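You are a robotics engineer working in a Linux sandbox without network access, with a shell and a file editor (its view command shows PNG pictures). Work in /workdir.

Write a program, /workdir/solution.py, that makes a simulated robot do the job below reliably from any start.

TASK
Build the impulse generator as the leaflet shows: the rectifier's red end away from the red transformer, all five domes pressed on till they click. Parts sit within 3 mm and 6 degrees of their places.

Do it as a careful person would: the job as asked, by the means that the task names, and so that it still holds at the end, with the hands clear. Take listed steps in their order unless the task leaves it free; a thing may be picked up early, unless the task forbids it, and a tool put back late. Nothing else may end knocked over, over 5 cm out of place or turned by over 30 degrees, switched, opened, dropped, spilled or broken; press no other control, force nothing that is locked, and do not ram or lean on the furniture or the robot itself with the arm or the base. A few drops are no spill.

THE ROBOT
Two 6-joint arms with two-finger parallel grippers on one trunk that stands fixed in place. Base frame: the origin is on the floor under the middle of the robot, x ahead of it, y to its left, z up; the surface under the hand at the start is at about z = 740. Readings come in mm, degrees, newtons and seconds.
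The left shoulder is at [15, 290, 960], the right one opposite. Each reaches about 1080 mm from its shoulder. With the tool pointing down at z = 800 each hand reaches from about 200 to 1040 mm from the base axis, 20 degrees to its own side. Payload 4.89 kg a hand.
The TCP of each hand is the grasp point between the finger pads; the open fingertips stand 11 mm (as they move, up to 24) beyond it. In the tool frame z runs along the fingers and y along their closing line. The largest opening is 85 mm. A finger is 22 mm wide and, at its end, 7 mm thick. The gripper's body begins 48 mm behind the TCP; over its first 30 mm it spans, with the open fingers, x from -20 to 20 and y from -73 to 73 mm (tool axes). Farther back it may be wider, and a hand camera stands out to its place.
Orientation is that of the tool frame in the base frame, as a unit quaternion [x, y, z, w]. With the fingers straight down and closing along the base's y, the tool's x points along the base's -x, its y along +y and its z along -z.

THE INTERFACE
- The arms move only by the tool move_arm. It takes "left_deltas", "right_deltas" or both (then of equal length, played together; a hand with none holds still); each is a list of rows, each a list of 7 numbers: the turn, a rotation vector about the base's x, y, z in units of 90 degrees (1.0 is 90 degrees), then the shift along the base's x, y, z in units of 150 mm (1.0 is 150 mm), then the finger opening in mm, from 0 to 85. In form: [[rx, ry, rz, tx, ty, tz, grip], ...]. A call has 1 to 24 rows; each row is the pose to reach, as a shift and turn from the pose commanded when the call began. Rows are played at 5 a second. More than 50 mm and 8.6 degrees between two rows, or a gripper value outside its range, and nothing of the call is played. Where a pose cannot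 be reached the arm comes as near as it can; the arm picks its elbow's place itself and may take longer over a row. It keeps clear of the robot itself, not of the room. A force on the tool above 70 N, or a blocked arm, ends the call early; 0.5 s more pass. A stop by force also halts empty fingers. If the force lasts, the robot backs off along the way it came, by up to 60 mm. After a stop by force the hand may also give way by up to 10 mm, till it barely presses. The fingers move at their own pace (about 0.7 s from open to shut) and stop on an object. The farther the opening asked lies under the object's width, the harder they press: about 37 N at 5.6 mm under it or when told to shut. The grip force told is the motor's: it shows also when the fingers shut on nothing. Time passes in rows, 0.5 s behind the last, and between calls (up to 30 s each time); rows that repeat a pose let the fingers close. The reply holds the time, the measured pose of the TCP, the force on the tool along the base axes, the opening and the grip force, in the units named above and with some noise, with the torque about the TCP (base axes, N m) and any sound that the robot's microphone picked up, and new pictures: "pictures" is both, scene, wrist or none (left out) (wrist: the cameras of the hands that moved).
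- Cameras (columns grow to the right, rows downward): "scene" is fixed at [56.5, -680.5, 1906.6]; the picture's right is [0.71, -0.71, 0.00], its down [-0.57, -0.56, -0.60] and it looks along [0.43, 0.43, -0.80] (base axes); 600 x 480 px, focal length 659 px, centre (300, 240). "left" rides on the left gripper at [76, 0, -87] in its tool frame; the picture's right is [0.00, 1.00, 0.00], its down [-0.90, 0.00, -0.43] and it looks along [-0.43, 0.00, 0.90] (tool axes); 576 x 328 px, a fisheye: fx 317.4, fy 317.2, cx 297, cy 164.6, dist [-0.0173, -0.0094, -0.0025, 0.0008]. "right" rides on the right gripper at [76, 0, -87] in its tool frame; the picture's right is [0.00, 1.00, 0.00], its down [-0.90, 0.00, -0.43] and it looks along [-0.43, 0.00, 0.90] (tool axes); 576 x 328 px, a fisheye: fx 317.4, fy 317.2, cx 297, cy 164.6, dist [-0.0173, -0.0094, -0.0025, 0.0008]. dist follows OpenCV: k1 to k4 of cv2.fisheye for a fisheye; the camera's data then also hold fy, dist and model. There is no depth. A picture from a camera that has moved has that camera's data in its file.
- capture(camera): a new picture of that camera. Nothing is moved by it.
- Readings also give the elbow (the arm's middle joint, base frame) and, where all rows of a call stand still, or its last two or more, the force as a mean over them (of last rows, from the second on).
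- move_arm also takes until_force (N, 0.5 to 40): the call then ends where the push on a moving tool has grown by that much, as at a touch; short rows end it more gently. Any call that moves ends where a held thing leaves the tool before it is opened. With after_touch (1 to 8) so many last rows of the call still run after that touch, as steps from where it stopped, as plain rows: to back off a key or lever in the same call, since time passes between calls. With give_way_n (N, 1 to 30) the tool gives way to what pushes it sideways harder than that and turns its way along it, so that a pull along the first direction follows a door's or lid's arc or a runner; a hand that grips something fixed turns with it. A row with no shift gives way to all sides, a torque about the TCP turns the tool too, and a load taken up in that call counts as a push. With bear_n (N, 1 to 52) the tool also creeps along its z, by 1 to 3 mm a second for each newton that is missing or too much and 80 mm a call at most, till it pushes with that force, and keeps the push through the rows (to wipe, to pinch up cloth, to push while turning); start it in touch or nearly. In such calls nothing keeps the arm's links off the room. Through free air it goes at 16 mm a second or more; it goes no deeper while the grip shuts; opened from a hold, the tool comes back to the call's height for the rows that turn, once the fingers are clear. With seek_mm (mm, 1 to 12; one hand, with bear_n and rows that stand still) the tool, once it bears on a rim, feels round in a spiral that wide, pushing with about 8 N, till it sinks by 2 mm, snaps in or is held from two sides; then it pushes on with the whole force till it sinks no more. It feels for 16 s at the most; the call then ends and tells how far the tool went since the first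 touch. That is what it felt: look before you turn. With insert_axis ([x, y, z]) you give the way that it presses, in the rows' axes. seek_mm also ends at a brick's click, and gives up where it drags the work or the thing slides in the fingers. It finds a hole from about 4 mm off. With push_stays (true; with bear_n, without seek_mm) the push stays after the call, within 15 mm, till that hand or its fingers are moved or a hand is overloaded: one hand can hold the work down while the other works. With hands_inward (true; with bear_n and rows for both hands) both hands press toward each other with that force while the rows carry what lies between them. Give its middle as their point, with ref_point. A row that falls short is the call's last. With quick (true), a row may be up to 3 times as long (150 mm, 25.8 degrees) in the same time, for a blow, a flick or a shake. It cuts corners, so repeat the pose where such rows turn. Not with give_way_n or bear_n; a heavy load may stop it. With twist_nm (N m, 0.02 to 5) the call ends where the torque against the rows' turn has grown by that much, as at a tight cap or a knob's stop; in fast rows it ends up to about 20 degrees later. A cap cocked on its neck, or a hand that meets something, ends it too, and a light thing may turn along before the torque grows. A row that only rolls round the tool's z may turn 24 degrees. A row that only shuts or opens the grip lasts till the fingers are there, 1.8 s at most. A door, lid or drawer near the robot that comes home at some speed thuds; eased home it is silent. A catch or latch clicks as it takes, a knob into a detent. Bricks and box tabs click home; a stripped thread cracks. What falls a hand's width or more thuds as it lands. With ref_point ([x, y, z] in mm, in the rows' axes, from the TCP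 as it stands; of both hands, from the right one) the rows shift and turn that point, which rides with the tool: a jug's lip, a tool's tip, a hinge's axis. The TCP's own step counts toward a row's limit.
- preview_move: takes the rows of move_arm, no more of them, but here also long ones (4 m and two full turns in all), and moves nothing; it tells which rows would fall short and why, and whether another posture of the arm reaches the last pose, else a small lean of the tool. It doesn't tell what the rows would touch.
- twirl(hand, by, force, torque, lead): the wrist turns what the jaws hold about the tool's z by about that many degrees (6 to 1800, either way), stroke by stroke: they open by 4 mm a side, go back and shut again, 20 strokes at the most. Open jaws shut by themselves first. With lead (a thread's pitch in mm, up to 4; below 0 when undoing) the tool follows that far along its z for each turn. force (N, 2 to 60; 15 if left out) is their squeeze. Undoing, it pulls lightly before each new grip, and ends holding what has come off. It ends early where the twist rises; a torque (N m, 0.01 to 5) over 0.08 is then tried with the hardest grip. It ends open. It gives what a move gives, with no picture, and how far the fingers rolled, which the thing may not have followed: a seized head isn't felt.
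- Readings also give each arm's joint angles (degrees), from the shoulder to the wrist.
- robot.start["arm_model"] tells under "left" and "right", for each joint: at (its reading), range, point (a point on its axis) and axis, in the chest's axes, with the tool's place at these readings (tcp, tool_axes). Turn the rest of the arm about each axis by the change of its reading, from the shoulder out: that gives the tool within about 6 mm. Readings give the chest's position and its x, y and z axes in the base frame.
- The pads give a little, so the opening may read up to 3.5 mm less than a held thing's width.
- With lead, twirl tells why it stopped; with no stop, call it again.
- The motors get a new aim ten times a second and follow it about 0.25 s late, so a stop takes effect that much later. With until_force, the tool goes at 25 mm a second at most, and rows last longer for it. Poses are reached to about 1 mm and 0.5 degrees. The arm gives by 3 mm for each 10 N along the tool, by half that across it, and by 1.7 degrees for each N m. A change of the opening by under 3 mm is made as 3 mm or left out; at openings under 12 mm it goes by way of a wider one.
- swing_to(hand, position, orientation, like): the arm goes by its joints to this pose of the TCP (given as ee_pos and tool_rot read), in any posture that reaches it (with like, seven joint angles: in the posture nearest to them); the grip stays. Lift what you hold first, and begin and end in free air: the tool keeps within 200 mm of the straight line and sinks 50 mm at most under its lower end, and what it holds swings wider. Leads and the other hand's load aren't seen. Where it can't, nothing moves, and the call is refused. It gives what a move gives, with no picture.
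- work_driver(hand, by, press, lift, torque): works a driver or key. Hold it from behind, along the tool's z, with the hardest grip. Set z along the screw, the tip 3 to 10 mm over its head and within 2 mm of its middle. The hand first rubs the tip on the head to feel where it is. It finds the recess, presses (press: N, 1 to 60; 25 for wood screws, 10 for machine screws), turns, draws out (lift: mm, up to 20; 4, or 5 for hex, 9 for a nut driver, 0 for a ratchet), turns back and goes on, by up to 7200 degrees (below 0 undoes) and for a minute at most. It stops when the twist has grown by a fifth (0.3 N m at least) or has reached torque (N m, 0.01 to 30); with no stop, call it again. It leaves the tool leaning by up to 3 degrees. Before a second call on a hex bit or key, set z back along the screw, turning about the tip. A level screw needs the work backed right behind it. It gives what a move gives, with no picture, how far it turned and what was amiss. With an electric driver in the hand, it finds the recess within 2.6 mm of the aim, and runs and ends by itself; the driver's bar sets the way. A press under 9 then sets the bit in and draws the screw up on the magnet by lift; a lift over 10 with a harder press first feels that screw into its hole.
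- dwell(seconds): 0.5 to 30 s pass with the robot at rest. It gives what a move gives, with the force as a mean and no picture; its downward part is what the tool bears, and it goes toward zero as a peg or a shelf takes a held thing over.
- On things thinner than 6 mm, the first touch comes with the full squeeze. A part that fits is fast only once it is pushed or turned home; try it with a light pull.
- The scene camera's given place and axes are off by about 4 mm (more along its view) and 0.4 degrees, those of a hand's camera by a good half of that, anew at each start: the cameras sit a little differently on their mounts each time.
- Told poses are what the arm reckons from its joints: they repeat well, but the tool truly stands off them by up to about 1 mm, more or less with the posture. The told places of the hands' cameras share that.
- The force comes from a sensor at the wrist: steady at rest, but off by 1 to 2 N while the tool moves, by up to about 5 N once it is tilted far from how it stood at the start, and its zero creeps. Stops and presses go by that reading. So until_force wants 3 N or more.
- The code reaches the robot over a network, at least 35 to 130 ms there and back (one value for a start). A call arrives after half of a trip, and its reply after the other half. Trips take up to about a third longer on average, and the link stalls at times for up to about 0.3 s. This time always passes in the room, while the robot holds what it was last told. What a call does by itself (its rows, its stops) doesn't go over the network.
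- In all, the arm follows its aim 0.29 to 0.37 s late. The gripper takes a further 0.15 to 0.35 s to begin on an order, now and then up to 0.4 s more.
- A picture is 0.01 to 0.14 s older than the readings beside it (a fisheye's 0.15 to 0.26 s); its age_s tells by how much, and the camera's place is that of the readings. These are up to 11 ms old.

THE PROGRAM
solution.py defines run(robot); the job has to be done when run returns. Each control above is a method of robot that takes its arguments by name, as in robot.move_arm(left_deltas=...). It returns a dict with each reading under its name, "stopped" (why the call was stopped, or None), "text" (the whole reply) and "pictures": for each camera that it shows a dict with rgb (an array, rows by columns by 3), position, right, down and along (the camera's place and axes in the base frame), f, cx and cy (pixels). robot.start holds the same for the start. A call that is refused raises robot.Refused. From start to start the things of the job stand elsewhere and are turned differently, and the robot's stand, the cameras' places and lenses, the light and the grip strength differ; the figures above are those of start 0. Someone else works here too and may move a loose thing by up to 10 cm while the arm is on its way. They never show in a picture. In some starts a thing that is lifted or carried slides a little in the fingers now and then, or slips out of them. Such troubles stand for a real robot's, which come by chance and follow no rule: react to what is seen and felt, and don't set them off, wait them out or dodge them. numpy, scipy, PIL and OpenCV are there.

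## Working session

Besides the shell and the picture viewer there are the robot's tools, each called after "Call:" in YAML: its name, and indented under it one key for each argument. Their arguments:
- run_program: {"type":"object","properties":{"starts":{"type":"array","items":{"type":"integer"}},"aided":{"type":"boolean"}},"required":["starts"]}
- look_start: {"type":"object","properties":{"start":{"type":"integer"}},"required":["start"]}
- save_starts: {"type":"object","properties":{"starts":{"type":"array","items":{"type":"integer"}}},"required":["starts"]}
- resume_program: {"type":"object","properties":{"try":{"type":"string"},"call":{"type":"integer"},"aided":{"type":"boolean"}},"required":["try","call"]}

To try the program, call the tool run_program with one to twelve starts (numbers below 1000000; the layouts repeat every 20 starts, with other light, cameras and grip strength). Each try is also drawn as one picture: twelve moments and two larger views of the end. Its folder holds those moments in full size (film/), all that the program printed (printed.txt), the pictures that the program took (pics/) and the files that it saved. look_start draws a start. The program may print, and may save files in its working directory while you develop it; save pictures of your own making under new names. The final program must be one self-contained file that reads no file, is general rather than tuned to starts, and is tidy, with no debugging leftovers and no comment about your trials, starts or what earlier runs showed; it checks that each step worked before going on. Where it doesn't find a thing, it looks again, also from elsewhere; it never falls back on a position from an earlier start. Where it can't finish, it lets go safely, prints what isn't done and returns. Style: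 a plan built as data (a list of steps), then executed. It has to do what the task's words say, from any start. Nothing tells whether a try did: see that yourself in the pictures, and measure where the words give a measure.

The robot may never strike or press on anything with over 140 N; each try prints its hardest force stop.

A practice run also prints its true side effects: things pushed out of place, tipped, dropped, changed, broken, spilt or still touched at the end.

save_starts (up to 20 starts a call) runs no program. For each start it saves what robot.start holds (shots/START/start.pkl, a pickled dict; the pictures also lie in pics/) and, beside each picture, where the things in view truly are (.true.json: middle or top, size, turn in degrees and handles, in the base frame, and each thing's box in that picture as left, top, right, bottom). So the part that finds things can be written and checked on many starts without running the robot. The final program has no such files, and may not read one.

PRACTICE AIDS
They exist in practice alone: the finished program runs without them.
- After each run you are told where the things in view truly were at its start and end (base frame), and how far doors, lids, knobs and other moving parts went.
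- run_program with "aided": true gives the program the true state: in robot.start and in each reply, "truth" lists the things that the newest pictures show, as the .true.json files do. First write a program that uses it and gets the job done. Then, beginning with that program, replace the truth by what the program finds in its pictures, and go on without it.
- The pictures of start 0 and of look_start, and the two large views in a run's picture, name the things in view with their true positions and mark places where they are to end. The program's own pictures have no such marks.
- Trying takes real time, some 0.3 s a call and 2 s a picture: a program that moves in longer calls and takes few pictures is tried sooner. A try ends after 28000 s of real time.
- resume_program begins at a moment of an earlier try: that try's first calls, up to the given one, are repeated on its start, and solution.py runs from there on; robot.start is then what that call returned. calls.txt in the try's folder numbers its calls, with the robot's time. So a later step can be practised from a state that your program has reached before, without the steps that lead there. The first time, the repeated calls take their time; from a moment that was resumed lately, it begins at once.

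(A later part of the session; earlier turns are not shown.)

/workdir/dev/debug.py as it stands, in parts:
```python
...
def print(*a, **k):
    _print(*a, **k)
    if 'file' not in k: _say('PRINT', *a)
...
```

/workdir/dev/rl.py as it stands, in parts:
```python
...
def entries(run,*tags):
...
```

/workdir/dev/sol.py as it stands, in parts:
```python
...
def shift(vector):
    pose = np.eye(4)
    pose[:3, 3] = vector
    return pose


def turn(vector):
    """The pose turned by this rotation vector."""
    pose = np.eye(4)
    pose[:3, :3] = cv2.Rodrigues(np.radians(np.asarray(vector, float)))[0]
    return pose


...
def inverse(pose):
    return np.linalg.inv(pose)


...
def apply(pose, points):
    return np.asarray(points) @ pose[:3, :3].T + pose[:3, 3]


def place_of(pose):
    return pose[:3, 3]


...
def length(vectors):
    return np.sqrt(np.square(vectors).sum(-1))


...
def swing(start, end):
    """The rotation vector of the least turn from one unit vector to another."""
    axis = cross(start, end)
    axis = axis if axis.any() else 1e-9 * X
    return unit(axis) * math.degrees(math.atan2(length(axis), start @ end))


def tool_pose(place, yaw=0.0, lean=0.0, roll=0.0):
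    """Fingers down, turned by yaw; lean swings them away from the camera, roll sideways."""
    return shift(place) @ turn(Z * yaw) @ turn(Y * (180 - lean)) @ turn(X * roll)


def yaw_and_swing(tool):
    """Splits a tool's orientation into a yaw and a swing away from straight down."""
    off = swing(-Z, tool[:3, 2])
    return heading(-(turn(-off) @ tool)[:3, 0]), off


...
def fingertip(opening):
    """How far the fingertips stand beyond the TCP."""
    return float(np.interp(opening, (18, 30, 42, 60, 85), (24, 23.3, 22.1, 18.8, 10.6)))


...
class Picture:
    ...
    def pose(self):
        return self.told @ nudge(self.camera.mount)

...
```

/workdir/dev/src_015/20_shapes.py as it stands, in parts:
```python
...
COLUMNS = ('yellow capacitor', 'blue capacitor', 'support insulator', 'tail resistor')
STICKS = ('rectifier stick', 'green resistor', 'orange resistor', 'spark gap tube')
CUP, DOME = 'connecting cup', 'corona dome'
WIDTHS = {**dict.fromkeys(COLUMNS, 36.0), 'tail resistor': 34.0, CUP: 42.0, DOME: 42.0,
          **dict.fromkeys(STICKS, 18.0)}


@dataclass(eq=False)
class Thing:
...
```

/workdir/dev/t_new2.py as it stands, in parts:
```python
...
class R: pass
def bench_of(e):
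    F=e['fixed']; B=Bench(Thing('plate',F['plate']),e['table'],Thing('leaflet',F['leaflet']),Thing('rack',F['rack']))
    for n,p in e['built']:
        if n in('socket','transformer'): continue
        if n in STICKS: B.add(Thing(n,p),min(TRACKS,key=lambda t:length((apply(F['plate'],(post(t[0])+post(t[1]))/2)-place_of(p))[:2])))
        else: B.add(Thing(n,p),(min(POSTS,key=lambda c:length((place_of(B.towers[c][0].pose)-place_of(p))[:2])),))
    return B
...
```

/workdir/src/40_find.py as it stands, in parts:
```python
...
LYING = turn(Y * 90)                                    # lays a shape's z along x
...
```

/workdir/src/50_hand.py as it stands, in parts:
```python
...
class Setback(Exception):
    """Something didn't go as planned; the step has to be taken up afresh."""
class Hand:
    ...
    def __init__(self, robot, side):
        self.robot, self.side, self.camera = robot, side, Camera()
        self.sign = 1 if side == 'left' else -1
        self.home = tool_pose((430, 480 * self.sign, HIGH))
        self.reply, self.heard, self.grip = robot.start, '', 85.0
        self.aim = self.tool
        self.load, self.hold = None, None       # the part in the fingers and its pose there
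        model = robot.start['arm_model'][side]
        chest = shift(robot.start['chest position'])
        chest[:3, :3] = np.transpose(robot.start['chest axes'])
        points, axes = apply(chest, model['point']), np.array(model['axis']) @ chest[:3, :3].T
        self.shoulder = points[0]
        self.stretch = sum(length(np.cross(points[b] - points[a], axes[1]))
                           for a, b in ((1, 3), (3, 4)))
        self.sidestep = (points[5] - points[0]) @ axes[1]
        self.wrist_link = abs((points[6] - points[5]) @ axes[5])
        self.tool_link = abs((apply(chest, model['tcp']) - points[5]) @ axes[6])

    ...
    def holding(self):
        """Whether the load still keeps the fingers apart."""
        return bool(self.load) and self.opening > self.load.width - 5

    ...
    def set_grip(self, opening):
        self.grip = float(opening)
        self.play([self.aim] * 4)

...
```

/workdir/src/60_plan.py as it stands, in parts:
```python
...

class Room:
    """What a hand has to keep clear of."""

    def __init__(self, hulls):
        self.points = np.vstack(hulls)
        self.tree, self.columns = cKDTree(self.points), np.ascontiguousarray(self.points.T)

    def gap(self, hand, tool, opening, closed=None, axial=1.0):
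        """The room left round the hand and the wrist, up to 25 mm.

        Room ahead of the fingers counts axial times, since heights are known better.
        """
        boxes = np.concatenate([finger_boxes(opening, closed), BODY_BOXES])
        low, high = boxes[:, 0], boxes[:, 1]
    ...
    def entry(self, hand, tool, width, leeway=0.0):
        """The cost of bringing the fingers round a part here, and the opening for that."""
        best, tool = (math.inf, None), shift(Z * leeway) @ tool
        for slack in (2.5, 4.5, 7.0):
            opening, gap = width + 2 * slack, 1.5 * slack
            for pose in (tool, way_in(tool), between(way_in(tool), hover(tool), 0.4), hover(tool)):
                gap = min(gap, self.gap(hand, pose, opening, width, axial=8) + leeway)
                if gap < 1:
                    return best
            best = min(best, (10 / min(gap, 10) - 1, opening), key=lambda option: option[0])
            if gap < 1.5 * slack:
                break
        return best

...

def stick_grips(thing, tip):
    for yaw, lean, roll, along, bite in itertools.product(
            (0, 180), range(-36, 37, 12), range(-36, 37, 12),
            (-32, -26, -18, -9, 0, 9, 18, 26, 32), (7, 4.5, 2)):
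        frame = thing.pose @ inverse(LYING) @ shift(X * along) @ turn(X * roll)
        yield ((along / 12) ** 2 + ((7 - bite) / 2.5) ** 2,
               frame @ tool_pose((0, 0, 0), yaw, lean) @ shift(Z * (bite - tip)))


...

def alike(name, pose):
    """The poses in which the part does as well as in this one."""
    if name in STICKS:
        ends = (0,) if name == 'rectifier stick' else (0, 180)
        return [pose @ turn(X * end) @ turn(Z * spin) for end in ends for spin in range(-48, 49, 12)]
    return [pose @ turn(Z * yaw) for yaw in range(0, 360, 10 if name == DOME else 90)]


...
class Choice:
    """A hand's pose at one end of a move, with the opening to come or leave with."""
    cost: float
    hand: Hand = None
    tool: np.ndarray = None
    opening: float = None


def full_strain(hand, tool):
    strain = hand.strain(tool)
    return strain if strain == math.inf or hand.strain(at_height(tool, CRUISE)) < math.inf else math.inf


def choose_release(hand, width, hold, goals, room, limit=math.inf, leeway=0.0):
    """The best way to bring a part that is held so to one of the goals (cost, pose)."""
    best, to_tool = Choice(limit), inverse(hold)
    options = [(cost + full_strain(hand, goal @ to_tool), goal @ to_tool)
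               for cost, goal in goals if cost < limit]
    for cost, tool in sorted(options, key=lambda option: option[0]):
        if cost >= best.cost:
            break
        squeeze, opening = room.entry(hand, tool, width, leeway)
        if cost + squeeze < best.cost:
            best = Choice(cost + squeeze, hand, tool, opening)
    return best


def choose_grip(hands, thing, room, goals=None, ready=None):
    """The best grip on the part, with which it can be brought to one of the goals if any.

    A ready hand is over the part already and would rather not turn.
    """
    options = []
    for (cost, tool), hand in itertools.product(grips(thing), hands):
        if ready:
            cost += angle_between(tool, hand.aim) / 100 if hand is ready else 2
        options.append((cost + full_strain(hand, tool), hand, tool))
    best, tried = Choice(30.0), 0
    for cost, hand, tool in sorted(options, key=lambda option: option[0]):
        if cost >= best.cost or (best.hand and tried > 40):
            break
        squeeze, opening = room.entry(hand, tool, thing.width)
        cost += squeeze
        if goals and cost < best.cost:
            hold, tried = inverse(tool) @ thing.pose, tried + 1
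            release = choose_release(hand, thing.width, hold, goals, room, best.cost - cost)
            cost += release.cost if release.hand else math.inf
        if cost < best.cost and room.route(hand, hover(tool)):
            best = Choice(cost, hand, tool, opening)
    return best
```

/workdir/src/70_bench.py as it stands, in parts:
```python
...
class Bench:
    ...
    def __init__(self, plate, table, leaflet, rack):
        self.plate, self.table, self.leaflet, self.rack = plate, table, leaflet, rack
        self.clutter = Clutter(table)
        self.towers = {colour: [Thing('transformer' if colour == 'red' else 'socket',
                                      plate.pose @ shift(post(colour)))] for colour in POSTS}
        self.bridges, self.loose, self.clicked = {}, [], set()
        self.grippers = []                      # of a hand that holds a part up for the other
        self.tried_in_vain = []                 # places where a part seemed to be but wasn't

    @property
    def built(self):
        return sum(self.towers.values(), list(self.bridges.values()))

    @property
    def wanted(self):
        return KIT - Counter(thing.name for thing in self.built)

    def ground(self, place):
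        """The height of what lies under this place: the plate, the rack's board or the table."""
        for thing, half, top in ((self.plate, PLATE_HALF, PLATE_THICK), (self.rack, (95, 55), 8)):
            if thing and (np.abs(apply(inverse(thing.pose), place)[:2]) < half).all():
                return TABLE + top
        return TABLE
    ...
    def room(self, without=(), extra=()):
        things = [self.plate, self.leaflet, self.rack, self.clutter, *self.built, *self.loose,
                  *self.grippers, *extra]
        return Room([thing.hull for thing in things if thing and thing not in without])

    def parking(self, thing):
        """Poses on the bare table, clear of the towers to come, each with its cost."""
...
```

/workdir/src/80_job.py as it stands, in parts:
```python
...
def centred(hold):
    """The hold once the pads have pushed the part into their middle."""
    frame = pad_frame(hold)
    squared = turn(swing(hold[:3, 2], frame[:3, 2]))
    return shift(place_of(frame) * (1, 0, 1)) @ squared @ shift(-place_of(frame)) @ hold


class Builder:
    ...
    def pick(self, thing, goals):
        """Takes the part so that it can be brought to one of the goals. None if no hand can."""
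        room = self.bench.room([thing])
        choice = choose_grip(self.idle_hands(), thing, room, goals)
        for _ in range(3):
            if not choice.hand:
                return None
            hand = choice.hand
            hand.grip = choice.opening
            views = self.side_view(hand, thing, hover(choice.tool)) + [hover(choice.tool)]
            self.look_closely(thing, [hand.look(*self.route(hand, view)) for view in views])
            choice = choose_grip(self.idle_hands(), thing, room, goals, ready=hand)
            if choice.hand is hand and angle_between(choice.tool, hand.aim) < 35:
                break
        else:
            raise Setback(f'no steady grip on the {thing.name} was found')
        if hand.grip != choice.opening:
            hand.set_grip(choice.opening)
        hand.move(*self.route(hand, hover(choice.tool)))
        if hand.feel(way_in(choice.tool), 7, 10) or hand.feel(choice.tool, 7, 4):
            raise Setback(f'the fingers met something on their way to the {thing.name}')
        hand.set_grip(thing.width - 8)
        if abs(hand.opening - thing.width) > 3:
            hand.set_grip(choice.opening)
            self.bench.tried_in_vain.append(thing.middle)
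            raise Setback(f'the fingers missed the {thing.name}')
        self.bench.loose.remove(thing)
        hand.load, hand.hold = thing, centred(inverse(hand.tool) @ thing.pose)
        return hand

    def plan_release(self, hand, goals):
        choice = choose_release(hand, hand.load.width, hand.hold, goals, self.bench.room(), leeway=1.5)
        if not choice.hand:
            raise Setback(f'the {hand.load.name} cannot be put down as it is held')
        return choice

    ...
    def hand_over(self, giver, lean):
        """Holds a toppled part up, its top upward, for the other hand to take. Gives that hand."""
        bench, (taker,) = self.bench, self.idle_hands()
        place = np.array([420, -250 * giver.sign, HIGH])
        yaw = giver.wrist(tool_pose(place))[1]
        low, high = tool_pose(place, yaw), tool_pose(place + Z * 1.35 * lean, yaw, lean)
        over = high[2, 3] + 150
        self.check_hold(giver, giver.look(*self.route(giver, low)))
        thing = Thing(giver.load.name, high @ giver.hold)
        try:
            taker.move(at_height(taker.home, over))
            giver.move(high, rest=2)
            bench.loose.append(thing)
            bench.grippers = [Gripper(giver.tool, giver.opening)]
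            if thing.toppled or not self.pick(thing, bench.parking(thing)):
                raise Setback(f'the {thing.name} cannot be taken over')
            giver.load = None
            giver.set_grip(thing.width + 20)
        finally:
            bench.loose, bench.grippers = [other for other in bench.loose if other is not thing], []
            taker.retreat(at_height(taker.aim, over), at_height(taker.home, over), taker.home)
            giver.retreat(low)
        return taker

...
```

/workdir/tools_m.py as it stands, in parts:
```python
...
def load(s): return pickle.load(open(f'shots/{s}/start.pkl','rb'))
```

View /workdir/pics/m.png

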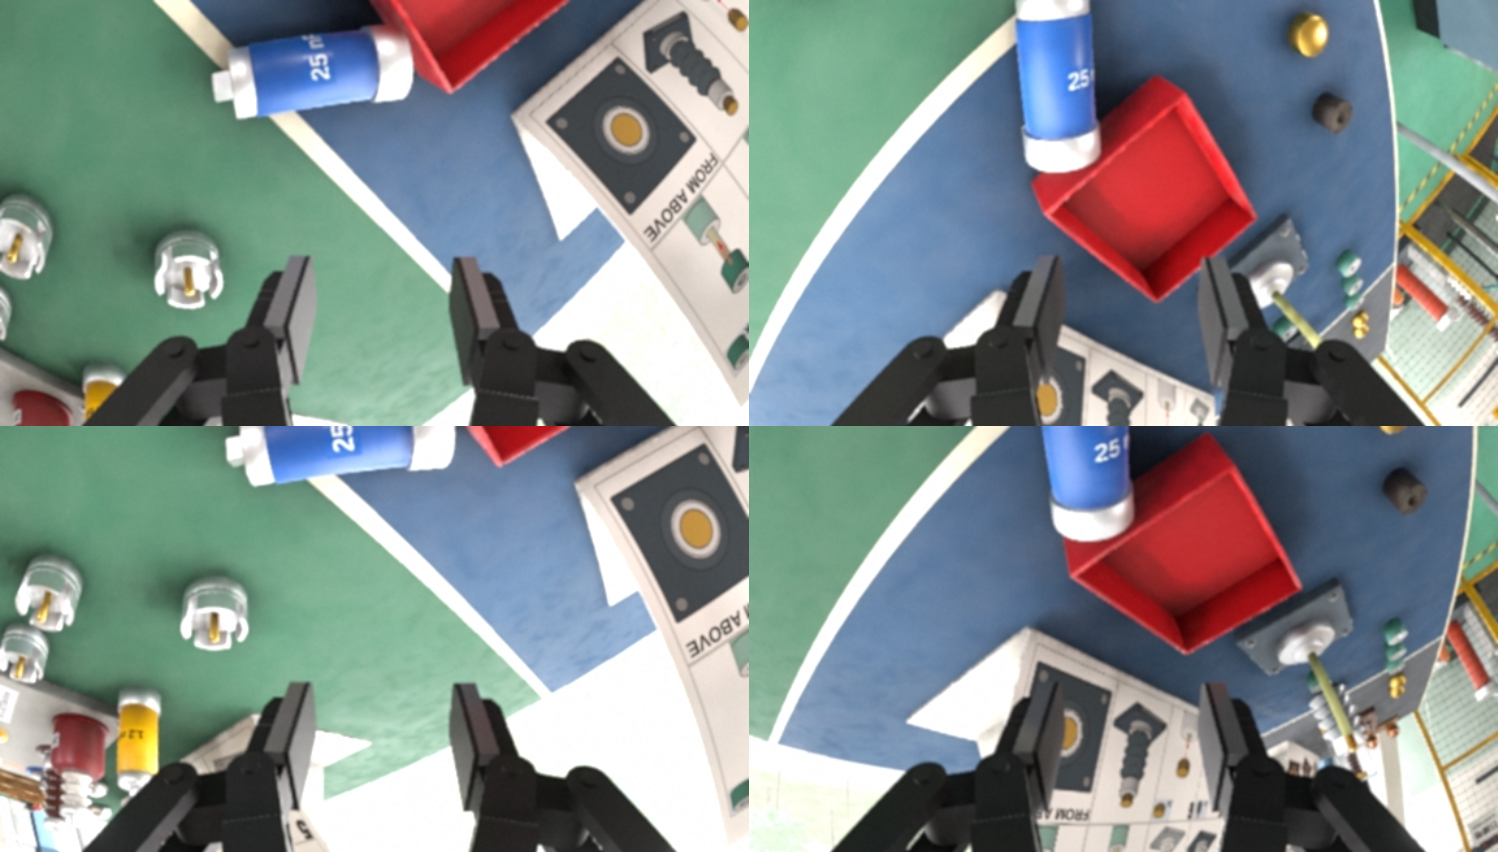

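```bash
cd /workdir && cp -r src dev/src_018 && grep -n "width\|WIDTHS" src/*.py && python - <<'P'
import re
def sub(f,a,b,n=1):
    s=open(f).read(); assert s.count(a)>=1,(f,a); assert n!=1 or s.count(a)==1,(f,a,s.count(a)); open(f,'w').write(s.replace(a,b))
sub('src/20_shapes.py','''
    @property
    def width(self):
        """Its width where it is gripped; a toppled column is taken by its foot."""
        return 40.0 if self.name in COLUMNS and self.toppled else WIDTHS[self.name]
''','')
sub('src/20_shapes.py','''WIDTHS = {**dict.fromkeys(COLUMNS, 36.0), 'tail resistor': 34.0, CUP: 42.0, DOME: 42.0,
          **dict.fromkeys(STICKS, 18.0)}
''','''WIDTHS = {**dict.fromkeys(COLUMNS, 36.0), 'tail resistor': 34.0, CUP: 42.0, DOME: 42.0,
          **dict.fromkeys(STICKS, 18.0)}
WAISTS = {**dict.fromkeys(COLUMNS, [(9, 40), (47, 36)]),    # heights and widths for a side grip
          'tail resistor': [(9, 40), (47, 26)], CUP: [(13, 42)], DOME: [(4.5, 42)]}
''')
sub('src/50_hand.py','''        self.load, self.hold = None, None       # the part in the fingers and its pose there
''','''        self.load = self.hold = self.width = None   # the part in the fingers, its pose and width
''')
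sub('src/50_hand.py','self.opening > self.load.width - 5','self.opening > self.width - 5')
f='src/60_plan.py'
sub(f,'''class Room:
    """What a hand has to keep clear of."""

    def __init__(self, hulls):
        self.points = np.vstack(hulls)
''','''def fingertips(tool, width):
    return apply(tool, [(0, side * (width / 2 + 6), fingertip(width)) for side in (-1, 1)])


class Room:
    """What a hand has to keep clear of, and places that the fingertips have failed to get to."""

    def __init__(self, hulls, barred=()):
        self.points, self.barred = np.vstack(hulls), barred
''')
sub(f,'''        best, tool = (math.inf, None), shift(Z * leeway) @ tool
''','''        best, tool = (math.inf, None), shift(Z * leeway) @ tool
        risk = 4 * sum(length(fingertips(tool, width) - place).min() < 18 for place in self.barred)
''')
sub(f,'''best = min(best, (10 / min(gap, 10) - 1, opening), key=lambda option: option[0])''','''best = min(best, (risk + 10 / min(gap, 10) - 1, opening), key=lambda option: option[0])''')
s=open(f).read()
a=s.index('def stick_grips'); b=s.index('def alike')
s=s[:a]+'''def stick_grips(thing):
    width = WIDTHS[thing.name]
    for yaw, lean, roll, along, bite in itertools.product(
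            (0, 180), range(-36, 37, 12), range(-36, 37, 12),
            (-32, -26, -18, -9, 0, 9, 18, 26, 32), (7, 4.5, 2)):
        frame = thing.pose @ inverse(LYING) @ shift(X * along) @ turn(X * roll)
        tool = frame @ tool_pose((0, 0, 0), yaw, lean) @ shift(Z * (bite - fingertip(width)))
        yield (along / 12) ** 2 + ((7 - bite) / 2.5) ** 2, tool, width


def top_grips(thing):
    width, frame = WIDTHS[thing.name], shift(place_of(thing.pose)) @ turn(swing(Z, thing.pose[:3, 2]))
    for yaw, lean in itertools.product(range(-150, 151, 10), (-24, -12, 0, 8, 16, 24, 32)):
        slant = math.radians(abs(lean))
        lowest = fingertip(width) * math.cos(slant) + 11 * math.sin(slant)
        height = 75 if thing.name in COLUMNS else lowest + (6 if thing.name == CUP else 2)
        yield 0.0, frame @ tool_pose(Z * height, yaw, lean), width


def offering_lean(hold):
    """The tool's lean that shows a toppled part's top to the other hand, if there is one."""
    upright = math.degrees(math.atan2(-hold[0, 2], -hold[2, 2])) % 360
    top_is_free = apply(inverse(hold), Z * 14)[2] < 30
    return min(upright - 5, 142) if top_is_free and 85 < upright < 183 else None


def toppled_grips(thing):
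    """Those are cheap with which the top can be turned upward for the other hand."""
    for (waist, width), yaw, lean, bite in itertools.product(
            WAISTS[thing.name], range(0, 360, 12), range(0, 360, 10), (12, 8, 4)):
        grip = tool_pose(Z * waist, yaw, lean) @ shift(Z * (bite - fingertip(width)))
        if (thing.pose @ grip)[2, 2] < -0.75:
            offer = offering_lean(inverse(grip))
            cost = (((lean - offer) / 20) ** 2 if offer else 9) + ((12 - bite) / 5) ** 2
            yield cost, thing.pose @ grip, width


def grips(thing):
    """The tool poses that would grip the part, as (cost, pose, the part's width there)."""
    kind = stick_grips if thing.name in STICKS else toppled_grips if thing.toppled else top_grips
    return kind(thing)


'''+s[b:]
open(f,'w').write(s)
sub(f,'''    opening: float = None
''','''    opening: float = None
    width: float = None
''')
sub(f,'best = Choice(cost + squeeze, hand, tool, opening)','best = Choice(cost + squeeze, hand, tool, opening, width)')
sub(f,'for (cost, tool), hand in itertools','for (cost, tool, width), hand in itertools')
sub(f,'options.append((cost + full_strain(hand, tool), hand, tool))','options.append((cost + full_strain(hand, tool), hand, tool, width))')
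sub(f,'for cost, hand, tool in sorted(options','for cost, hand, tool, width in sorted(options')
sub(f,'room.entry(hand, tool, thing.width)','room.entry(hand, tool, width)')
sub(f,'choose_release(hand, thing.width, hold','choose_release(hand, width, hold')
sub(f,'best = Choice(cost, hand, tool, opening)','best = Choice(cost, hand, tool, opening, width)')
f='src/70_bench.py'
sub(f,'''        self.tried_in_vain = [] ''','''        self.barred = []                        # places that the fingertips didn't get to
        self.tried_in_vain = [] ''')
sub(f,'return Room([thing.hull for thing in things if thing and thing not in without])','return Room([thing.hull for thing in things if thing and thing not in without], self.barred)')
f='src/80_job.py'
sub(f,'''            raise Setback(f'the fingers met something on''','''            self.bench.barred.extend(fingertips(choice.tool, choice.width))
            raise Setback(f'the fingers met something on''')
sub(f,'hand.set_grip(thing.width - 8)','hand.set_grip(choice.width - 8)')
sub(f,'abs(hand.opening - thing.width) > 3','abs(hand.opening - choice.width) > 3')
sub(f,'''        hand.load, hand.hold = thing, centred(inverse(hand.tool) @ thing.pose)
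''','''        hand.load, hand.width = thing, choice.width
        hand.hold = centred(inverse(hand.tool) @ thing.pose)
''')
sub(f,'choose_release(hand, hand.load.width,','choose_release(hand, hand.width,')
sub(f,'giver.set_grip(thing.width + 20)','giver.set_grip(giver.width + 20)')
P
grep -n "\.width" src/*.py; bash dev/mk.sh
cat > dev/t_201.py <<'P'
from t_new2 import *
es=list(entries('018_start201','stock')); e=es[2]
B=bench_of(e); B.clutter.solid=np.unpackbits(e['clutter'])[:B.clutter.solid.size].reshape(B.clutter.solid.shape)>0
B.loose=[Thing(*x) for x in e['loose']]; t=[x for x in B.loose if 'blue' in x.name][0]
r=R(); r.start=pickle.load(open('/workdir/shots/1/start.pkl','rb')); b=Builder(r); b.bench=B
for h in b.hands: h.aim=h.home
for k in range(3):
    t0=time.time(); c=choose_grip(b.hands,t,B.room([t]),B.parking(t))
    print(c.cost,c.hand and (c.hand.side,c.width,c.opening,yaw_and_swing(c.tool),apply(inverse(t.pose),place_of(c.tool)).round(),offering_lean(inverse(c.tool)@t.pose)),time.time()-t0)
    if c.hand: B.barred.extend(fingertips(c.tool,c.width))
P
cd dev && python t_201.py
```

```text
src/20_shapes.py:44:    It may have a square stud (half width, foot, top), four slots (half width, floor, rim,
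src/20_shapes.py:277:WIDTHS = {**dict.fromkeys(COLUMNS, 36.0), 'tail resistor': 34.0, CUP: 42.0, DOME: 42.0,
src/20_shapes.py:309:    def width(self):
src/20_shapes.py:310:        """Its width where it is gripped; a toppled column is taken by its foot."""
src/20_shapes.py:311:        return 40.0 if self.name in COLUMNS and self.toppled else WIDTHS[self.name]
src/30_fit.py:123:            for width in np.geomspace(reach, max(reach / 4, 0.45), 6):
src/30_fit.py:124:                weights = trust / (1 + ((miss + slopes @ step) / width) ** 2)
src/50_hand.py:43:        return float(self.reading('grip_width'))
src/50_hand.py:48:        return bool(self.load) and self.opening > self.load.width - 5
src/60_plan.py:47:    def entry(self, hand, tool, width, leeway=0.0):
src/60_plan.py:51:            opening, gap = width + 2 * slack, 1.5 * slack
src/60_plan.py:53:                gap = min(gap, self.gap(hand, pose, opening, width, axial=8) + leeway)
src/60_plan.py:124:    return kind(thing, fingertip(thing.width))
src/60_plan.py:149:def choose_release(hand, width, hold, goals, room, limit=math.inf, leeway=0.0):
src/60_plan.py:157:        squeeze, opening = room.entry(hand, tool, width, leeway)
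src/60_plan.py:177:        squeeze, opening = room.entry(hand, tool, thing.width)
src/60_plan.py:181:            release = choose_release(hand, thing.width, hold, goals, room, best.cost - cost)
src/80_job.py:187:        hand.set_grip(thing.width - 8)
src/80_job.py:188:        if abs(hand.opening - thing.width) > 3:
src/80_job.py:197:        choice = choose_release(hand, hand.load.width, hand.hold, goals, self.bench.room(), leeway=1.5)
src/80_job.py:256:            giver.set_grip(thing.width + 20)
src/50_hand.py:20:        self.load = self.hold = self.width = None   # the part in the fingers, its pose and width
src/50_hand.py:48:        return bool(self.load) and self.opening > self.width - 5
src/80_job.py:186:            self.bench.barred.extend(fingertips(choice.tool, choice.width))
src/80_job.py:188:        hand.set_grip(choice.width - 8)
src/80_job.py:189:        if abs(hand.opening - choice.width) > 3:
src/80_job.py:194:        hand.load, hand.width = thing, choice.width
src/80_job.py:199:        choice = choose_release(hand, hand.width, hand.hold, goals, self.bench.room(), leeway=1.5)
src/80_job.py:258:            giver.set_grip(giver.width + 20)
11.034081506916792 ('left', 36, 50.0, (54.57511409921939, array([ 9.90832809, -5.05359878,  0.        ])), array([-9., -6., 49.]), None) 0.4312145709991455
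19.03408150691679 ('left', 36, 50.0, (54.57511409921939, array([ 9.90832809, -5.05359878,  0.        ])), array([-9., -6., 49.]), None) 0.667097806930542
20.078895989231533 ('left', 40, 45.0, (51.1497215790483, array([32.65956095, -7.95532414,  0.        ])), array([-14.,  -6.,  18.]), None) 0.6984426975250244
```

Call:
run_program:
  starts: [201,205,206,208,211,213,216,217]
  aided: true

```text
start 201: the program ran to its end; ended at 1024 s after 480 calls; force stops 0; side effects: none; picture: runs/019_start201/film.png
truly, at the start (base frame, mm): support insulator middle [844.0, -95.0, 787.0], turned 37.0 degrees; blue capacitor middle [951.0, 158.0, 787.0], turned 50.0 degrees; tail resistor middle [521.0, 214.0, 787.0], turned -70.0 degrees; yellow capacitor middle [782.0, 41.0, 787.0], turned -127.0 degrees; connecting cup middle [764.0, 192.0, 757.0], turned 77.0 degrees; connecting cup middle [662.0, 143.0, 757.0], turned -26.0 degrees; connecting cup middle [534.0, 51.0, 757.0], turned 47.0 degrees; connecting cup middle [565.0, 140.0, 757.0], turned 97.0 degrees; connecting cup middle [661.0, 61.0, 757.0], turned 153.0 degrees; rectifier stick middle [768.0, -535.0, 749.0], turned 70.0 degrees; green resistor middle [638.0, -554.0, 749.0], turned -31.0 degrees; spark gap tube middle [557.0, -386.0, 749.0], turned -131.0 degrees; orange resistor middle [696.0, -239.0, 763.0], turned -78.0 degrees; corona dome middle [882.0, -486.0, 752.0], turned 2.0 degrees; corona dome middle [831.0, -255.0, 752.0], turned -140.0 degrees; corona dome middle [892.0, -419.0, 752.0], turned -12.0 degrees
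truly, at the end (base frame, mm): support insulator middle [745.0, -140.0, 807.0], turned 0.0 degrees; blue capacitor middle [745.0, -246.0, 807.0], turned 90.0 degrees; tail resistor middle [640.0, -245.0, 807.0], turned -90.0 degrees; yellow capacitor middle [640.0, -140.0, 807.0], turned -179.0 degrees; connecting cup middle [640.0, -140.0, 862.0], turned 89.0 degrees; connecting cup middle [640.0, -245.0, 862.0], turned -91.0 degrees; connecting cup middle [745.0, -140.0, 862.0], turned 0.0 degrees; connecting cup middle [745.0, -35.0, 862.0], turned 89.0 degrees; connecting cup middle [745.0, -246.0, 862.0], turned 89.0 degrees; rectifier stick middle [746.0, -88.0, 864.0], turned -90.0 degrees; green resistor middle [746.0, -193.0, 864.0], turned 90.0 degrees; spark gap tube middle [692.0, -245.0, 864.0], turned 180.0 degrees; orange resistor middle [641.0, -192.0, 864.0], turned 90.0 degrees; corona dome middle [745.0, -246.0, 883.0], turned 42.0 degrees; corona dome middle [640.0, -140.0, 883.0], turned -140.0 degrees; corona dome middle [640.0, -245.0, 883.0], turned 28.0 degrees
fit the connecting cup at yellow: the left arm was stopped: stopped in row 14 (left hand): the held thing left the tool; the commanded pose is now the measured one
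The impulse generator is built.
calls 480 time 1023.6

start 205: the program ran to its end; ended at 1253 s after 560 calls; force stops 0; side effects: arrester leaflet was pushed out of place; picture: runs/019_start205/film.png
truly, at the start (base frame, mm): support insulator middle [465.0, 179.0, 787.0], turned 154.0 degrees; blue capacitor middle [630.0, 176.0, 787.0], turned -110.0 degrees; tail resistor middle [603.0, 303.0, 787.0], turned 171.0 degrees; yellow capacitor middle [602.0, 89.0, 787.0], turned 32.0 degrees; connecting cup middle [373.0, 0.0, 757.0], turned 175.0 degrees; connecting cup middle [732.0, 207.0, 757.0], turned -19.0 degrees; connecting cup middle [436.0, 286.0, 757.0], turned -167.0 degrees; connecting cup middle [358.0, 141.0, 757.0], turned -178.0 degrees; connecting cup middle [545.0, 185.0, 757.0], turned 85.0 degrees; rectifier stick middle [653.0, -61.0, 759.0], turned -163.0 degrees; green resistor middle [519.0, -235.0, 763.0], turned -20.0 degrees; spark gap tube middle [616.0, -464.0, 749.0], turned -23.0 degrees; orange resistor middle [408.0, -300.0, 749.0], turned -47.0 degrees; corona dome middle [434.0, -385.0, 752.0], turned 155.0 degrees; corona dome middle [751.0, -385.0, 752.0], turned -17.0 degrees; corona dome middle [397.0, -460.0, 752.0], turned -93.0 degrees
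truly, at the end (base frame, mm): support insulator middle [595.0, -90.0, 807.0], turned 90.0 degrees; blue capacitor middle [595.0, -195.0, 807.0], turned 178.0 degrees; tail resistor middle [490.0, -195.0, 807.0], turned 88.0 degrees; yellow capacitor middle [490.0, -90.0, 807.0], turned -1.0 degrees; connecting cup middle [595.0, -90.0, 862.0], turned -179.0 degrees; connecting cup middle [490.0, -90.0, 862.0], turned -89.0 degrees; connecting cup middle [490.0, -195.0, 862.0], turned 180.0 degrees; connecting cup middle [595.0, 15.0, 862.0], turned -180.0 degrees; connecting cup middle [595.0, -195.0, 862.0], turned 89.0 degrees; rectifier stick middle [596.0, -38.0, 864.0], turned -90.0 degrees; green resistor middle [596.0, -143.0, 864.0], turned 90.0 degrees; spark gap tube middle [543.0, -195.0, 864.0], turned 0.0 degrees; orange resistor middle [491.0, -143.0, 864.0], turned 90.0 degrees; corona dome middle [490.0, -195.0, 883.0], turned -108.0 degrees; corona dome middle [595.0, -195.0, 883.0], turned 12.0 degrees; corona dome middle [490.0, -90.0, 883.0], turned 36.0 degrees
fit the corona dome at red: the fingers missed the corona dome
fit the corona dome at yellow: the right arm was stopped: stopped in row 6 (right hand): the held thing left the tool; the commanded pose is now the measured one
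The impulse generator is built.
calls 560 time 1252.5

start 206: the program ran to its end; ended at 1562 s after 658 calls; force stops 0; side effects: imp dome4 is still touched; picture: runs/019_start206/film.png
truly, at the start (base frame, mm): support insulator middle [488.0, 161.0, 787.0], turned 30.0 degrees; blue capacitor middle [640.0, 449.0, 787.0], turned -174.0 degrees; tail resistor middle [835.0, 403.0, 787.0], turned 110.0 degrees; yellow capacitor middle [774.0, 239.0, 787.0], turned -21.0 degrees; connecting cup middle [567.0, 390.0, 757.0], turned 129.0 degrees; connecting cup middle [656.0, 354.0, 757.0], turned 51.0 degrees; connecting cup middle [491.0, 282.0, 757.0], turned 9.0 degrees; connecting cup middle [480.0, 94.0, 757.0], turned -93.0 degrees; connecting cup middle [577.0, 239.0, 757.0], turned -121.0 degrees; rectifier stick middle [476.0, -68.0, 749.0], turned 113.0 degrees; green resistor middle [560.0, -228.0, 749.0], turned 82.0 degrees; spark gap tube middle [657.0, -134.0, 763.0], turned -124.0 degrees; orange resistor middle [734.0, -70.0, 763.0], turned 121.0 degrees; corona dome middle [793.0, -373.0, 752.0], turned -85.0 degrees; corona dome middle [505.0, -395.0, 752.0], turned 29.0 degrees; corona dome middle [608.0, -373.0, 752.0], turned 164.0 degrees
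truly, at the end (base frame, mm): support insulator middle [695.0, 10.0, 807.0], turned 0.0 degrees; blue capacitor middle [695.0, -95.0, 807.0], turned -179.0 degrees; tail resistor middle [590.0, -95.0, 807.0], turned 88.0 degrees; yellow capacitor middle [590.0, 10.0, 807.0], turned -91.0 degrees; connecting cup middle [695.0, 10.0, 862.0], turned 90.0 degrees; connecting cup middle [590.0, -95.0, 862.0], turned -1.0 degrees; connecting cup middle [695.0, 115.0, 862.0], turned 1.0 degrees; connecting cup middle [695.0, -95.0, 862.0], turned -90.0 degrees; connecting cup middle [590.0, 10.0, 862.0], turned 178.0 degrees; rectifier stick middle [696.0, 61.0, 864.0], turned -90.0 degrees; green resistor middle [695.0, -43.0, 864.0], turned 90.0 degrees; spark gap tube middle [643.0, -96.0, 864.0], turned -180.0 degrees; orange resistor middle [590.0, -43.0, 864.0], turned 90.0 degrees; corona dome middle [695.0, -95.0, 883.0], turned -55.0 degrees; corona dome middle [695.0, 115.0, 883.0], turned 65.0 degrees; corona dome middle [695.0, 10.0, 883.0], turned -129.0 degrees
fit the connecting cup at red: the fingers missed the connecting cup
fit the corona dome at red: the left arm was stopped: stopped in row 7 (left hand): the held thing left the tool; the commanded pose is now the measured one
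fit the corona dome at white: the right arm was stopped: stopped in row 11 (right hand): the held thing left the tool; the commanded pose is now the measured one
fit the corona dome at yellow: the corona dome cannot be put down as it is held
fit the corona dome at yellow: the corona dome cannot be put down as it is held
fit the corona dome at yellow: the corona dome cannot be put down as it is held
fit the corona dome at yellow: the corona dome cannot be put down as it is held
fit the corona dome at yellow: the corona dome cannot be put down as it is held
fit the corona dome at yellow: the corona dome cannot be put down as it is held
fit the corona dome at yellow: the corona dome cannot be put down as it is held
fit the corona dome at yellow: the corona dome cannot be put down as it is held
Stopping: it was tried eight times. Not done:
  fit the corona dome at yellow
  press the corona dome at yellow
The hands are not clear: the corona dome cannot be put down as it is held
calls 658 time 1561.5

start 208: the program ran to its end; ended at 878 s after 424 calls; force stops 0; side effects: none; picture: runs/019_start208/film.png
truly, at the start (base frame, mm): support insulator middle [808.0, 218.0, 787.0], turned -57.0 degrees; blue capacitor middle [554.0, 287.0, 787.0], turned -159.0 degrees; tail resistor middle [500.0, 113.0, 787.0], turned -55.0 degrees; yellow capacitor middle [446.0, -32.0, 787.0], turned -105.0 degrees; connecting cup middle [786.0, 145.0, 757.0], turned -109.0 degrees; connecting cup middle [703.0, 146.0, 757.0], turned -128.0 degrees; connecting cup middle [425.0, 125.0, 757.0], turned 28.0 degrees; connecting cup middle [706.0, 72.0, 757.0], turned 13.0 degrees; connecting cup middle [603.0, 159.0, 757.0], turned 148.0 degrees; rectifier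 stick middle [678.0, -562.0, 749.0], turned 165.0 degrees; green resistor middle [557.0, -206.0, 763.0], turned -175.0 degrees; spark gap tube middle [759.0, -125.0, 749.0], turned 94.0 degrees; orange resistor middle [419.0, -218.0, 749.0], turned 125.0 degrees; corona dome middle [854.0, -446.0, 752.0], turned -35.0 degrees; corona dome middle [506.0, -330.0, 752.0], turned 8.0 degrees; corona dome middle [380.0, -469.0, 752.0], turned 104.0 degrees
truly, at the end (base frame, mm): support insulator middle [645.0, -140.0, 807.0], turned -89.0 degrees; blue capacitor middle [645.0, -245.0, 807.0], turned 180.0 degrees; tail resistor middle [540.0, -245.0, 807.0], turned -89.0 degrees; yellow capacitor middle [540.0, -140.0, 807.0], turned -90.0 degrees; connecting cup middle [540.0, -140.0, 862.0], turned -90.0 degrees; connecting cup middle [540.0, -245.0, 862.0], turned -180.0 degrees; connecting cup middle [645.0, -35.0, 862.0], turned 3.0 degrees; connecting cup middle [645.0, -140.0, 862.0], turned 1.0 degrees; connecting cup middle [645.0, -245.0, 862.0], turned 90.0 degrees; rectifier stick middle [646.0, -87.0, 864.0], turned -90.0 degrees; green resistor middle [645.0, -192.0, 864.0], turned -90.0 degrees; spark gap tube middle [593.0, -246.0, 864.0], turned 0.0 degrees; orange resistor middle [540.0, -194.0, 864.0], turned 90.0 degrees; corona dome middle [645.0, -245.0, 883.0], turned -35.0 degrees; corona dome middle [540.0, -245.0, 883.0], turned 8.0 degrees; corona dome middle [540.0, -140.0, 883.0], turned 154.0 degrees
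The impulse generator is built.
calls 424 time 877.8

start 211: the program ran to its end; ended at 929 s after 433 calls; force stops 0; side effects: none; picture: runs/019_start211/film.png
truly, at the start (base frame, mm): support insulator middle [778.0, 104.0, 787.0], turned 158.0 degrees; blue capacitor middle [891.0, 422.0, 787.0], turned -25.0 degrees; tail resistor middle [646.0, 319.0, 787.0], turned -130.0 degrees; yellow capacitor middle [501.0, 152.0, 787.0], turned 145.0 degrees; connecting cup middle [548.0, 326.0, 757.0], turned -146.0 degrees; connecting cup middle [516.0, 428.0, 757.0], turned -159.0 degrees; connecting cup middle [475.0, 242.0, 757.0], turned 108.0 degrees; connecting cup middle [785.0, 355.0, 757.0], turned -168.0 degrees; connecting cup middle [644.0, 411.0, 757.0], turned 68.0 degrees; rectifier stick middle [771.0, -27.0, 753.0], turned 36.0 degrees; green resistor middle [586.0, 17.0, 763.0], turned -156.0 degrees; spark gap tube middle [755.0, -84.0, 758.0], turned 9.0 degrees; orange resistor middle [570.0, -343.0, 749.0], turned -24.0 degrees; corona dome middle [830.0, -303.0, 752.0], turned -57.0 degrees; corona dome middle [751.0, -299.0, 752.0], turned 151.0 degrees; corona dome middle [463.0, 32.0, 752.0], turned 138.0 degrees
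truly, at the end (base frame, mm): support insulator middle [695.0, 60.0, 807.0], turned 179.0 degrees; blue capacitor middle [695.0, -45.0, 807.0], turned -90.0 degrees; tail resistor middle [590.0, -45.0, 807.0], turned -180.0 degrees; yellow capacitor middle [590.0, 60.0, 807.0], turned 179.0 degrees; connecting cup middle [695.0, -45.0, 862.0], turned -180.0 degrees; connecting cup middle [695.0, 165.0, 862.0], turned -180.0 degrees; connecting cup middle [695.0, 60.0, 862.0], turned 90.0 degrees; connecting cup middle [590.0, 60.0, 862.0], turned -179.0 degrees; connecting cup middle [590.0, -45.0, 862.0], turned -1.0 degrees; rectifier stick middle [696.0, 113.0, 864.0], turned -90.0 degrees; green resistor middle [695.0, 8.0, 864.0], turned -90.0 degrees; spark gap tube middle [644.0, -45.0, 864.0], turned 0.0 degrees; orange resistor middle [591.0, 7.0, 864.0], turned 90.0 degrees; corona dome middle [590.0, 60.0, 883.0], turned -7.0 degrees; corona dome middle [590.0, -45.0, 883.0], turned -149.0 degrees; corona dome middle [695.0, 165.0, 883.0], turned 158.0 degrees
The impulse generator is built.
calls 433 time 928.5

start 213: the program ran to its end; ended at 1477 s after 627 calls; force stops 0; side effects: none; picture: runs/019_start213/film.png
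truly, at the start (base frame, mm): support insulator middle [639.0, 284.0, 787.0], turned -94.0 degrees; blue capacitor middle [462.0, 263.0, 787.0], turned 46.0 degrees; tail resistor middle [805.0, 270.0, 787.0], turned 77.0 degrees; yellow capacitor middle [713.0, -27.0, 787.0], turned -81.0 degrees; connecting cup middle [551.0, 277.0, 757.0], turned 20.0 degrees; connecting cup middle [498.0, 88.0, 757.0], turned 159.0 degrees; connecting cup middle [437.0, -100.0, 757.0], turned 87.0 degrees; connecting cup middle [713.0, 203.0, 757.0], turned -41.0 degrees; connecting cup middle [606.0, 178.0, 757.0], turned 136.0 degrees; rectifier stick middle [466.0, -195.0, 753.0], turned -11.0 degrees; green resistor middle [517.0, -362.0, 753.0], turned 22.0 degrees; spark gap tube middle [704.0, -205.0, 758.0], turned -175.0 degrees; orange resistor middle [593.0, -460.0, 749.0], turned 3.0 degrees; corona dome middle [642.0, -523.0, 752.0], turned 146.0 degrees; corona dome middle [420.0, -275.0, 752.0], turned 89.0 degrees; corona dome middle [902.0, -431.0, 752.0], turned 50.0 degrees
truly, at the end (base frame, mm): support insulator middle [645.0, -140.0, 807.0], turned -90.0 degrees; blue capacitor middle [645.0, -245.0, 807.0], turned 2.0 degrees; tail resistor middle [540.0, -245.0, 807.0], turned -1.0 degrees; yellow capacitor middle [540.0, -140.0, 807.0], turned -88.0 degrees; connecting cup middle [645.0, -140.0, 862.0], turned 1.0 degrees; connecting cup middle [540.0, -245.0, 862.0], turned 90.0 degrees; connecting cup middle [645.0, -35.0, 862.0], turned 89.0 degrees; connecting cup middle [540.0, -140.0, 862.0], turned 0.0 degrees; connecting cup middle [645.0, -245.0, 862.0], turned 89.0 degrees; rectifier stick middle [644.0, -88.0, 864.0], turned -90.0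 degrees; green resistor middle [645.0, -193.0, 864.0], turned 90.0 degrees; spark gap tube middle [593.0, -246.0, 864.0], turned 180.0 degrees; orange resistor middle [541.0, -193.0, 864.0], turned 90.0 degrees; corona dome middle [645.0, -245.0, 883.0], turned -159.0 degrees; corona dome middle [645.0, -35.0, 883.0], turned 148.0 degrees; corona dome middle [540.0, -245.0, 883.0], turned -20.0 degrees
fit the connecting cup at yellow: the left arm was stopped: stopped in row 8 (left hand): the held thing left the tool; the commanded pose is now the measured one
fit the rectifier stick at red and brown: the left arm was stopped: stopped in row 8 (left hand): the held thing left the tool; the commanded pose is now the measured one
fit the corona dome at blue: the right arm was stopped: stopped in row 6 (right hand): the held thing left the tool; the commanded pose is now the measured one
fit the corona dome at white: the right arm was stopped: stopped in row 9 (right hand): the held thing left the tool; the commanded pose is now the measured one
The impulse generator is built.
calls 627 time 1477.2

start 216: the program ran to its end; ended at 851 s after 428 calls; force stops 0; side effects: none; picture: runs/019_start216/film.png
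truly, at the start (base frame, mm): support insulator middle [587.0, 403.0, 787.0], turned -161.0 degrees; blue capacitor middle [479.0, 309.0, 787.0], turned 133.0 degrees; tail resistor middle [679.0, 292.0, 787.0], turned 153.0 degrees; yellow capacitor middle [643.0, 215.0, 787.0], turned -120.0 degrees; connecting cup middle [464.0, 233.0, 757.0], turned -1.0 degrees; connecting cup middle [674.0, 409.0, 757.0], turned 66.0 degrees; connecting cup middle [732.0, 18.0, 757.0], turned -37.0 degrees; connecting cup middle [440.0, 431.0, 757.0], turned 130.0 degrees; connecting cup middle [456.0, 155.0, 757.0], turned -168.0 degrees; rectifier stick middle [428.0, -251.0, 749.0], turned 71.0 degrees; green resistor middle [431.0, 0.0, 749.0], turned -163.0 degrees; spark gap tube middle [629.0, -135.0, 763.0], turned -25.0 degrees; orange resistor middle [424.0, -74.0, 749.0], turned 146.0 degrees; corona dome middle [752.0, -350.0, 752.0], turned 24.0 degrees; corona dome middle [668.0, -351.0, 752.0], turned 128.0 degrees; corona dome middle [547.0, -379.0, 752.0], turned -121.0 degrees
truly, at the end (base frame, mm): support insulator middle [645.0, 10.0, 807.0], turned 180.0 degrees; blue capacitor middle [645.0, -95.0, 807.0], turned 88.0 degrees; tail resistor middle [540.0, -95.0, 807.0], turned 89.0 degrees; yellow capacitor middle [540.0, 10.0, 807.0], turned -179.0 degrees; connecting cup middle [645.0, -95.0, 862.0], turned 1.0 degrees; connecting cup middle [540.0, -95.0, 862.0], turned -1.0 degrees; connecting cup middle [540.0, 10.0, 862.0], turned -91.0 degrees; connecting cup middle [645.0, 115.0, 862.0], turned 90.0 degrees; connecting cup middle [645.0, 9.0, 862.0], turned -179.0 degrees; rectifier stick middle [645.0, 62.0, 864.0], turned -90.0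 degrees; green resistor middle [645.0, -43.0, 864.0], turned -90.0 degrees; spark gap tube middle [593.0, -96.0, 864.0], turned 0.0 degrees; orange resistor middle [540.0, -43.0, 864.0], turned 90.0 degrees; corona dome middle [540.0, -95.0, 883.0], turned 54.0 degrees; corona dome middle [645.0, -95.0, 883.0], turned 158.0 degrees; corona dome middle [645.0, 9.0, 883.0], turned -51.0 degrees
The impulse generator is built.
calls 428 time 851.2

start 217: the program ran to its end; ended at 179 s after 63 calls; force stops 0; side effects: imp cross0 is still touched; picture: runs/019_start217/film.png
truly, at the start (base frame, mm): support insulator middle [538.0, 75.0, 787.0], turned -65.0 degrees; blue capacitor middle [928.0, 373.0, 787.0], turned 3.0 degrees; tail resistor middle [520.0, 363.0, 787.0], turned -151.0 degrees; yellow capacitor middle [620.0, 194.0, 787.0], turned 8.0 degrees; connecting cup middle [833.0, 269.0, 757.0], turned -116.0 degrees; connecting cup middle [535.0, 187.0, 757.0], turned 61.0 degrees; connecting cup middle [642.0, 296.0, 757.0], turned -149.0 degrees; connecting cup middle [733.0, 293.0, 757.0], turned -21.0 degrees; connecting cup middle [690.0, 373.0, 757.0], turned -18.0 degrees; rectifier stick middle [585.0, -78.0, 758.0], turned -26.0 degrees; green resistor middle [509.0, -190.0, 749.0], turned 107.0 degrees; spark gap tube middle [763.0, -77.0, 763.0], turned -178.0 degrees; orange resistor middle [894.0, -288.0, 749.0], turned -163.0 degrees; corona dome middle [808.0, -396.0, 752.0], turned -35.0 degrees; corona dome middle [543.0, -354.0, 752.0], turned -81.0 degrees; corona dome middle [622.0, -424.0, 752.0], turned 76.0 degrees
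truly, at the end (base frame, mm): support insulator middle [538.0, 75.0, 787.0], turned -65.0 degrees; blue capacitor middle [928.0, 373.0, 787.0], turned 3.0 degrees; tail resistor middle [520.0, 363.0, 787.0], turned -151.0 degrees; yellow capacitor middle [620.0, 194.0, 787.0], turned 8.0 degrees; connecting cup middle [833.0, 269.0, 757.0], turned -116.0 degrees; connecting cup middle [535.0, 187.0, 757.0], turned 61.0 degrees; connecting cup middle [642.0, 296.0, 757.0], turned -149.0 degrees; connecting cup middle [733.0, 293.0, 757.0], turned -21.0 degrees; connecting cup middle [690.0, 373.0, 757.0], turned -18.0 degrees; rectifier stick middle [762.0, 217.0, 941.0], turned 0.0 degrees; green resistor middle [509.0, -190.0, 749.0], turned 107.0 degrees; spark gap tube middle [763.0, -77.0, 763.0], turned -178.0 degrees; orange resistor middle [894.0, -288.0, 749.0], turned -163.0 degrees; corona dome middle [808.0, -396.0, 752.0], turned -35.0 degrees; corona dome middle [543.0, -354.0, 752.0], turned -81.0 degrees; corona dome middle [622.0, -424.0, 752.0], turned 76.0 degrees
fit the support insulator at brown: the rectifier stick cannot be put down as it is held
fit the support insulator at brown: the rectifier stick cannot be put down as it is held
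fit the support insulator at brown: the rectifier stick cannot be put down as it is held
fit the support insulator at brown: the rectifier stick cannot be put down as it is held
fit the support insulator at brown: the rectifier stick cannot be put down as it is held
fit the support insulator at brown: the rectifier stick cannot be put down as it is held
fit the support insulator at brown: the rectifier stick cannot be put down as it is held
fit the support insulator at brown: the rectifier stick cannot be put down as it is held
Stopping: it was tried eight times. Not done:
  fit the support insulator at brown
  fit the blue capacitor at blue
  fit the tail resistor at white
  fit the yellow capacitor at yellow
  fit the connecting cup at red
  fit the connecting cup at brown
  fit the connecting cup at blue
  fit the connecting cup at white
  fit the connecting cup at yellow
  fit the rectifier stick at red and brown
  fit the green resistor at brown and blue
  fit the spark gap tube at blue and white
  fit the orange resistor at white and yellow
  fit the corona dome at red
  press the corona dome at red
  fit the corona dome at brown
  press the corona dome at brown
  fit the corona dome at blue
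  press the corona dome at blue
  fit the corona dome at white
  press the corona dome at white
  fit the corona dome at yellow
  press the corona dome at yellow
The hands are not clear: the rectifier stick cannot be put down as it is held
calls 63 time 178.9
```

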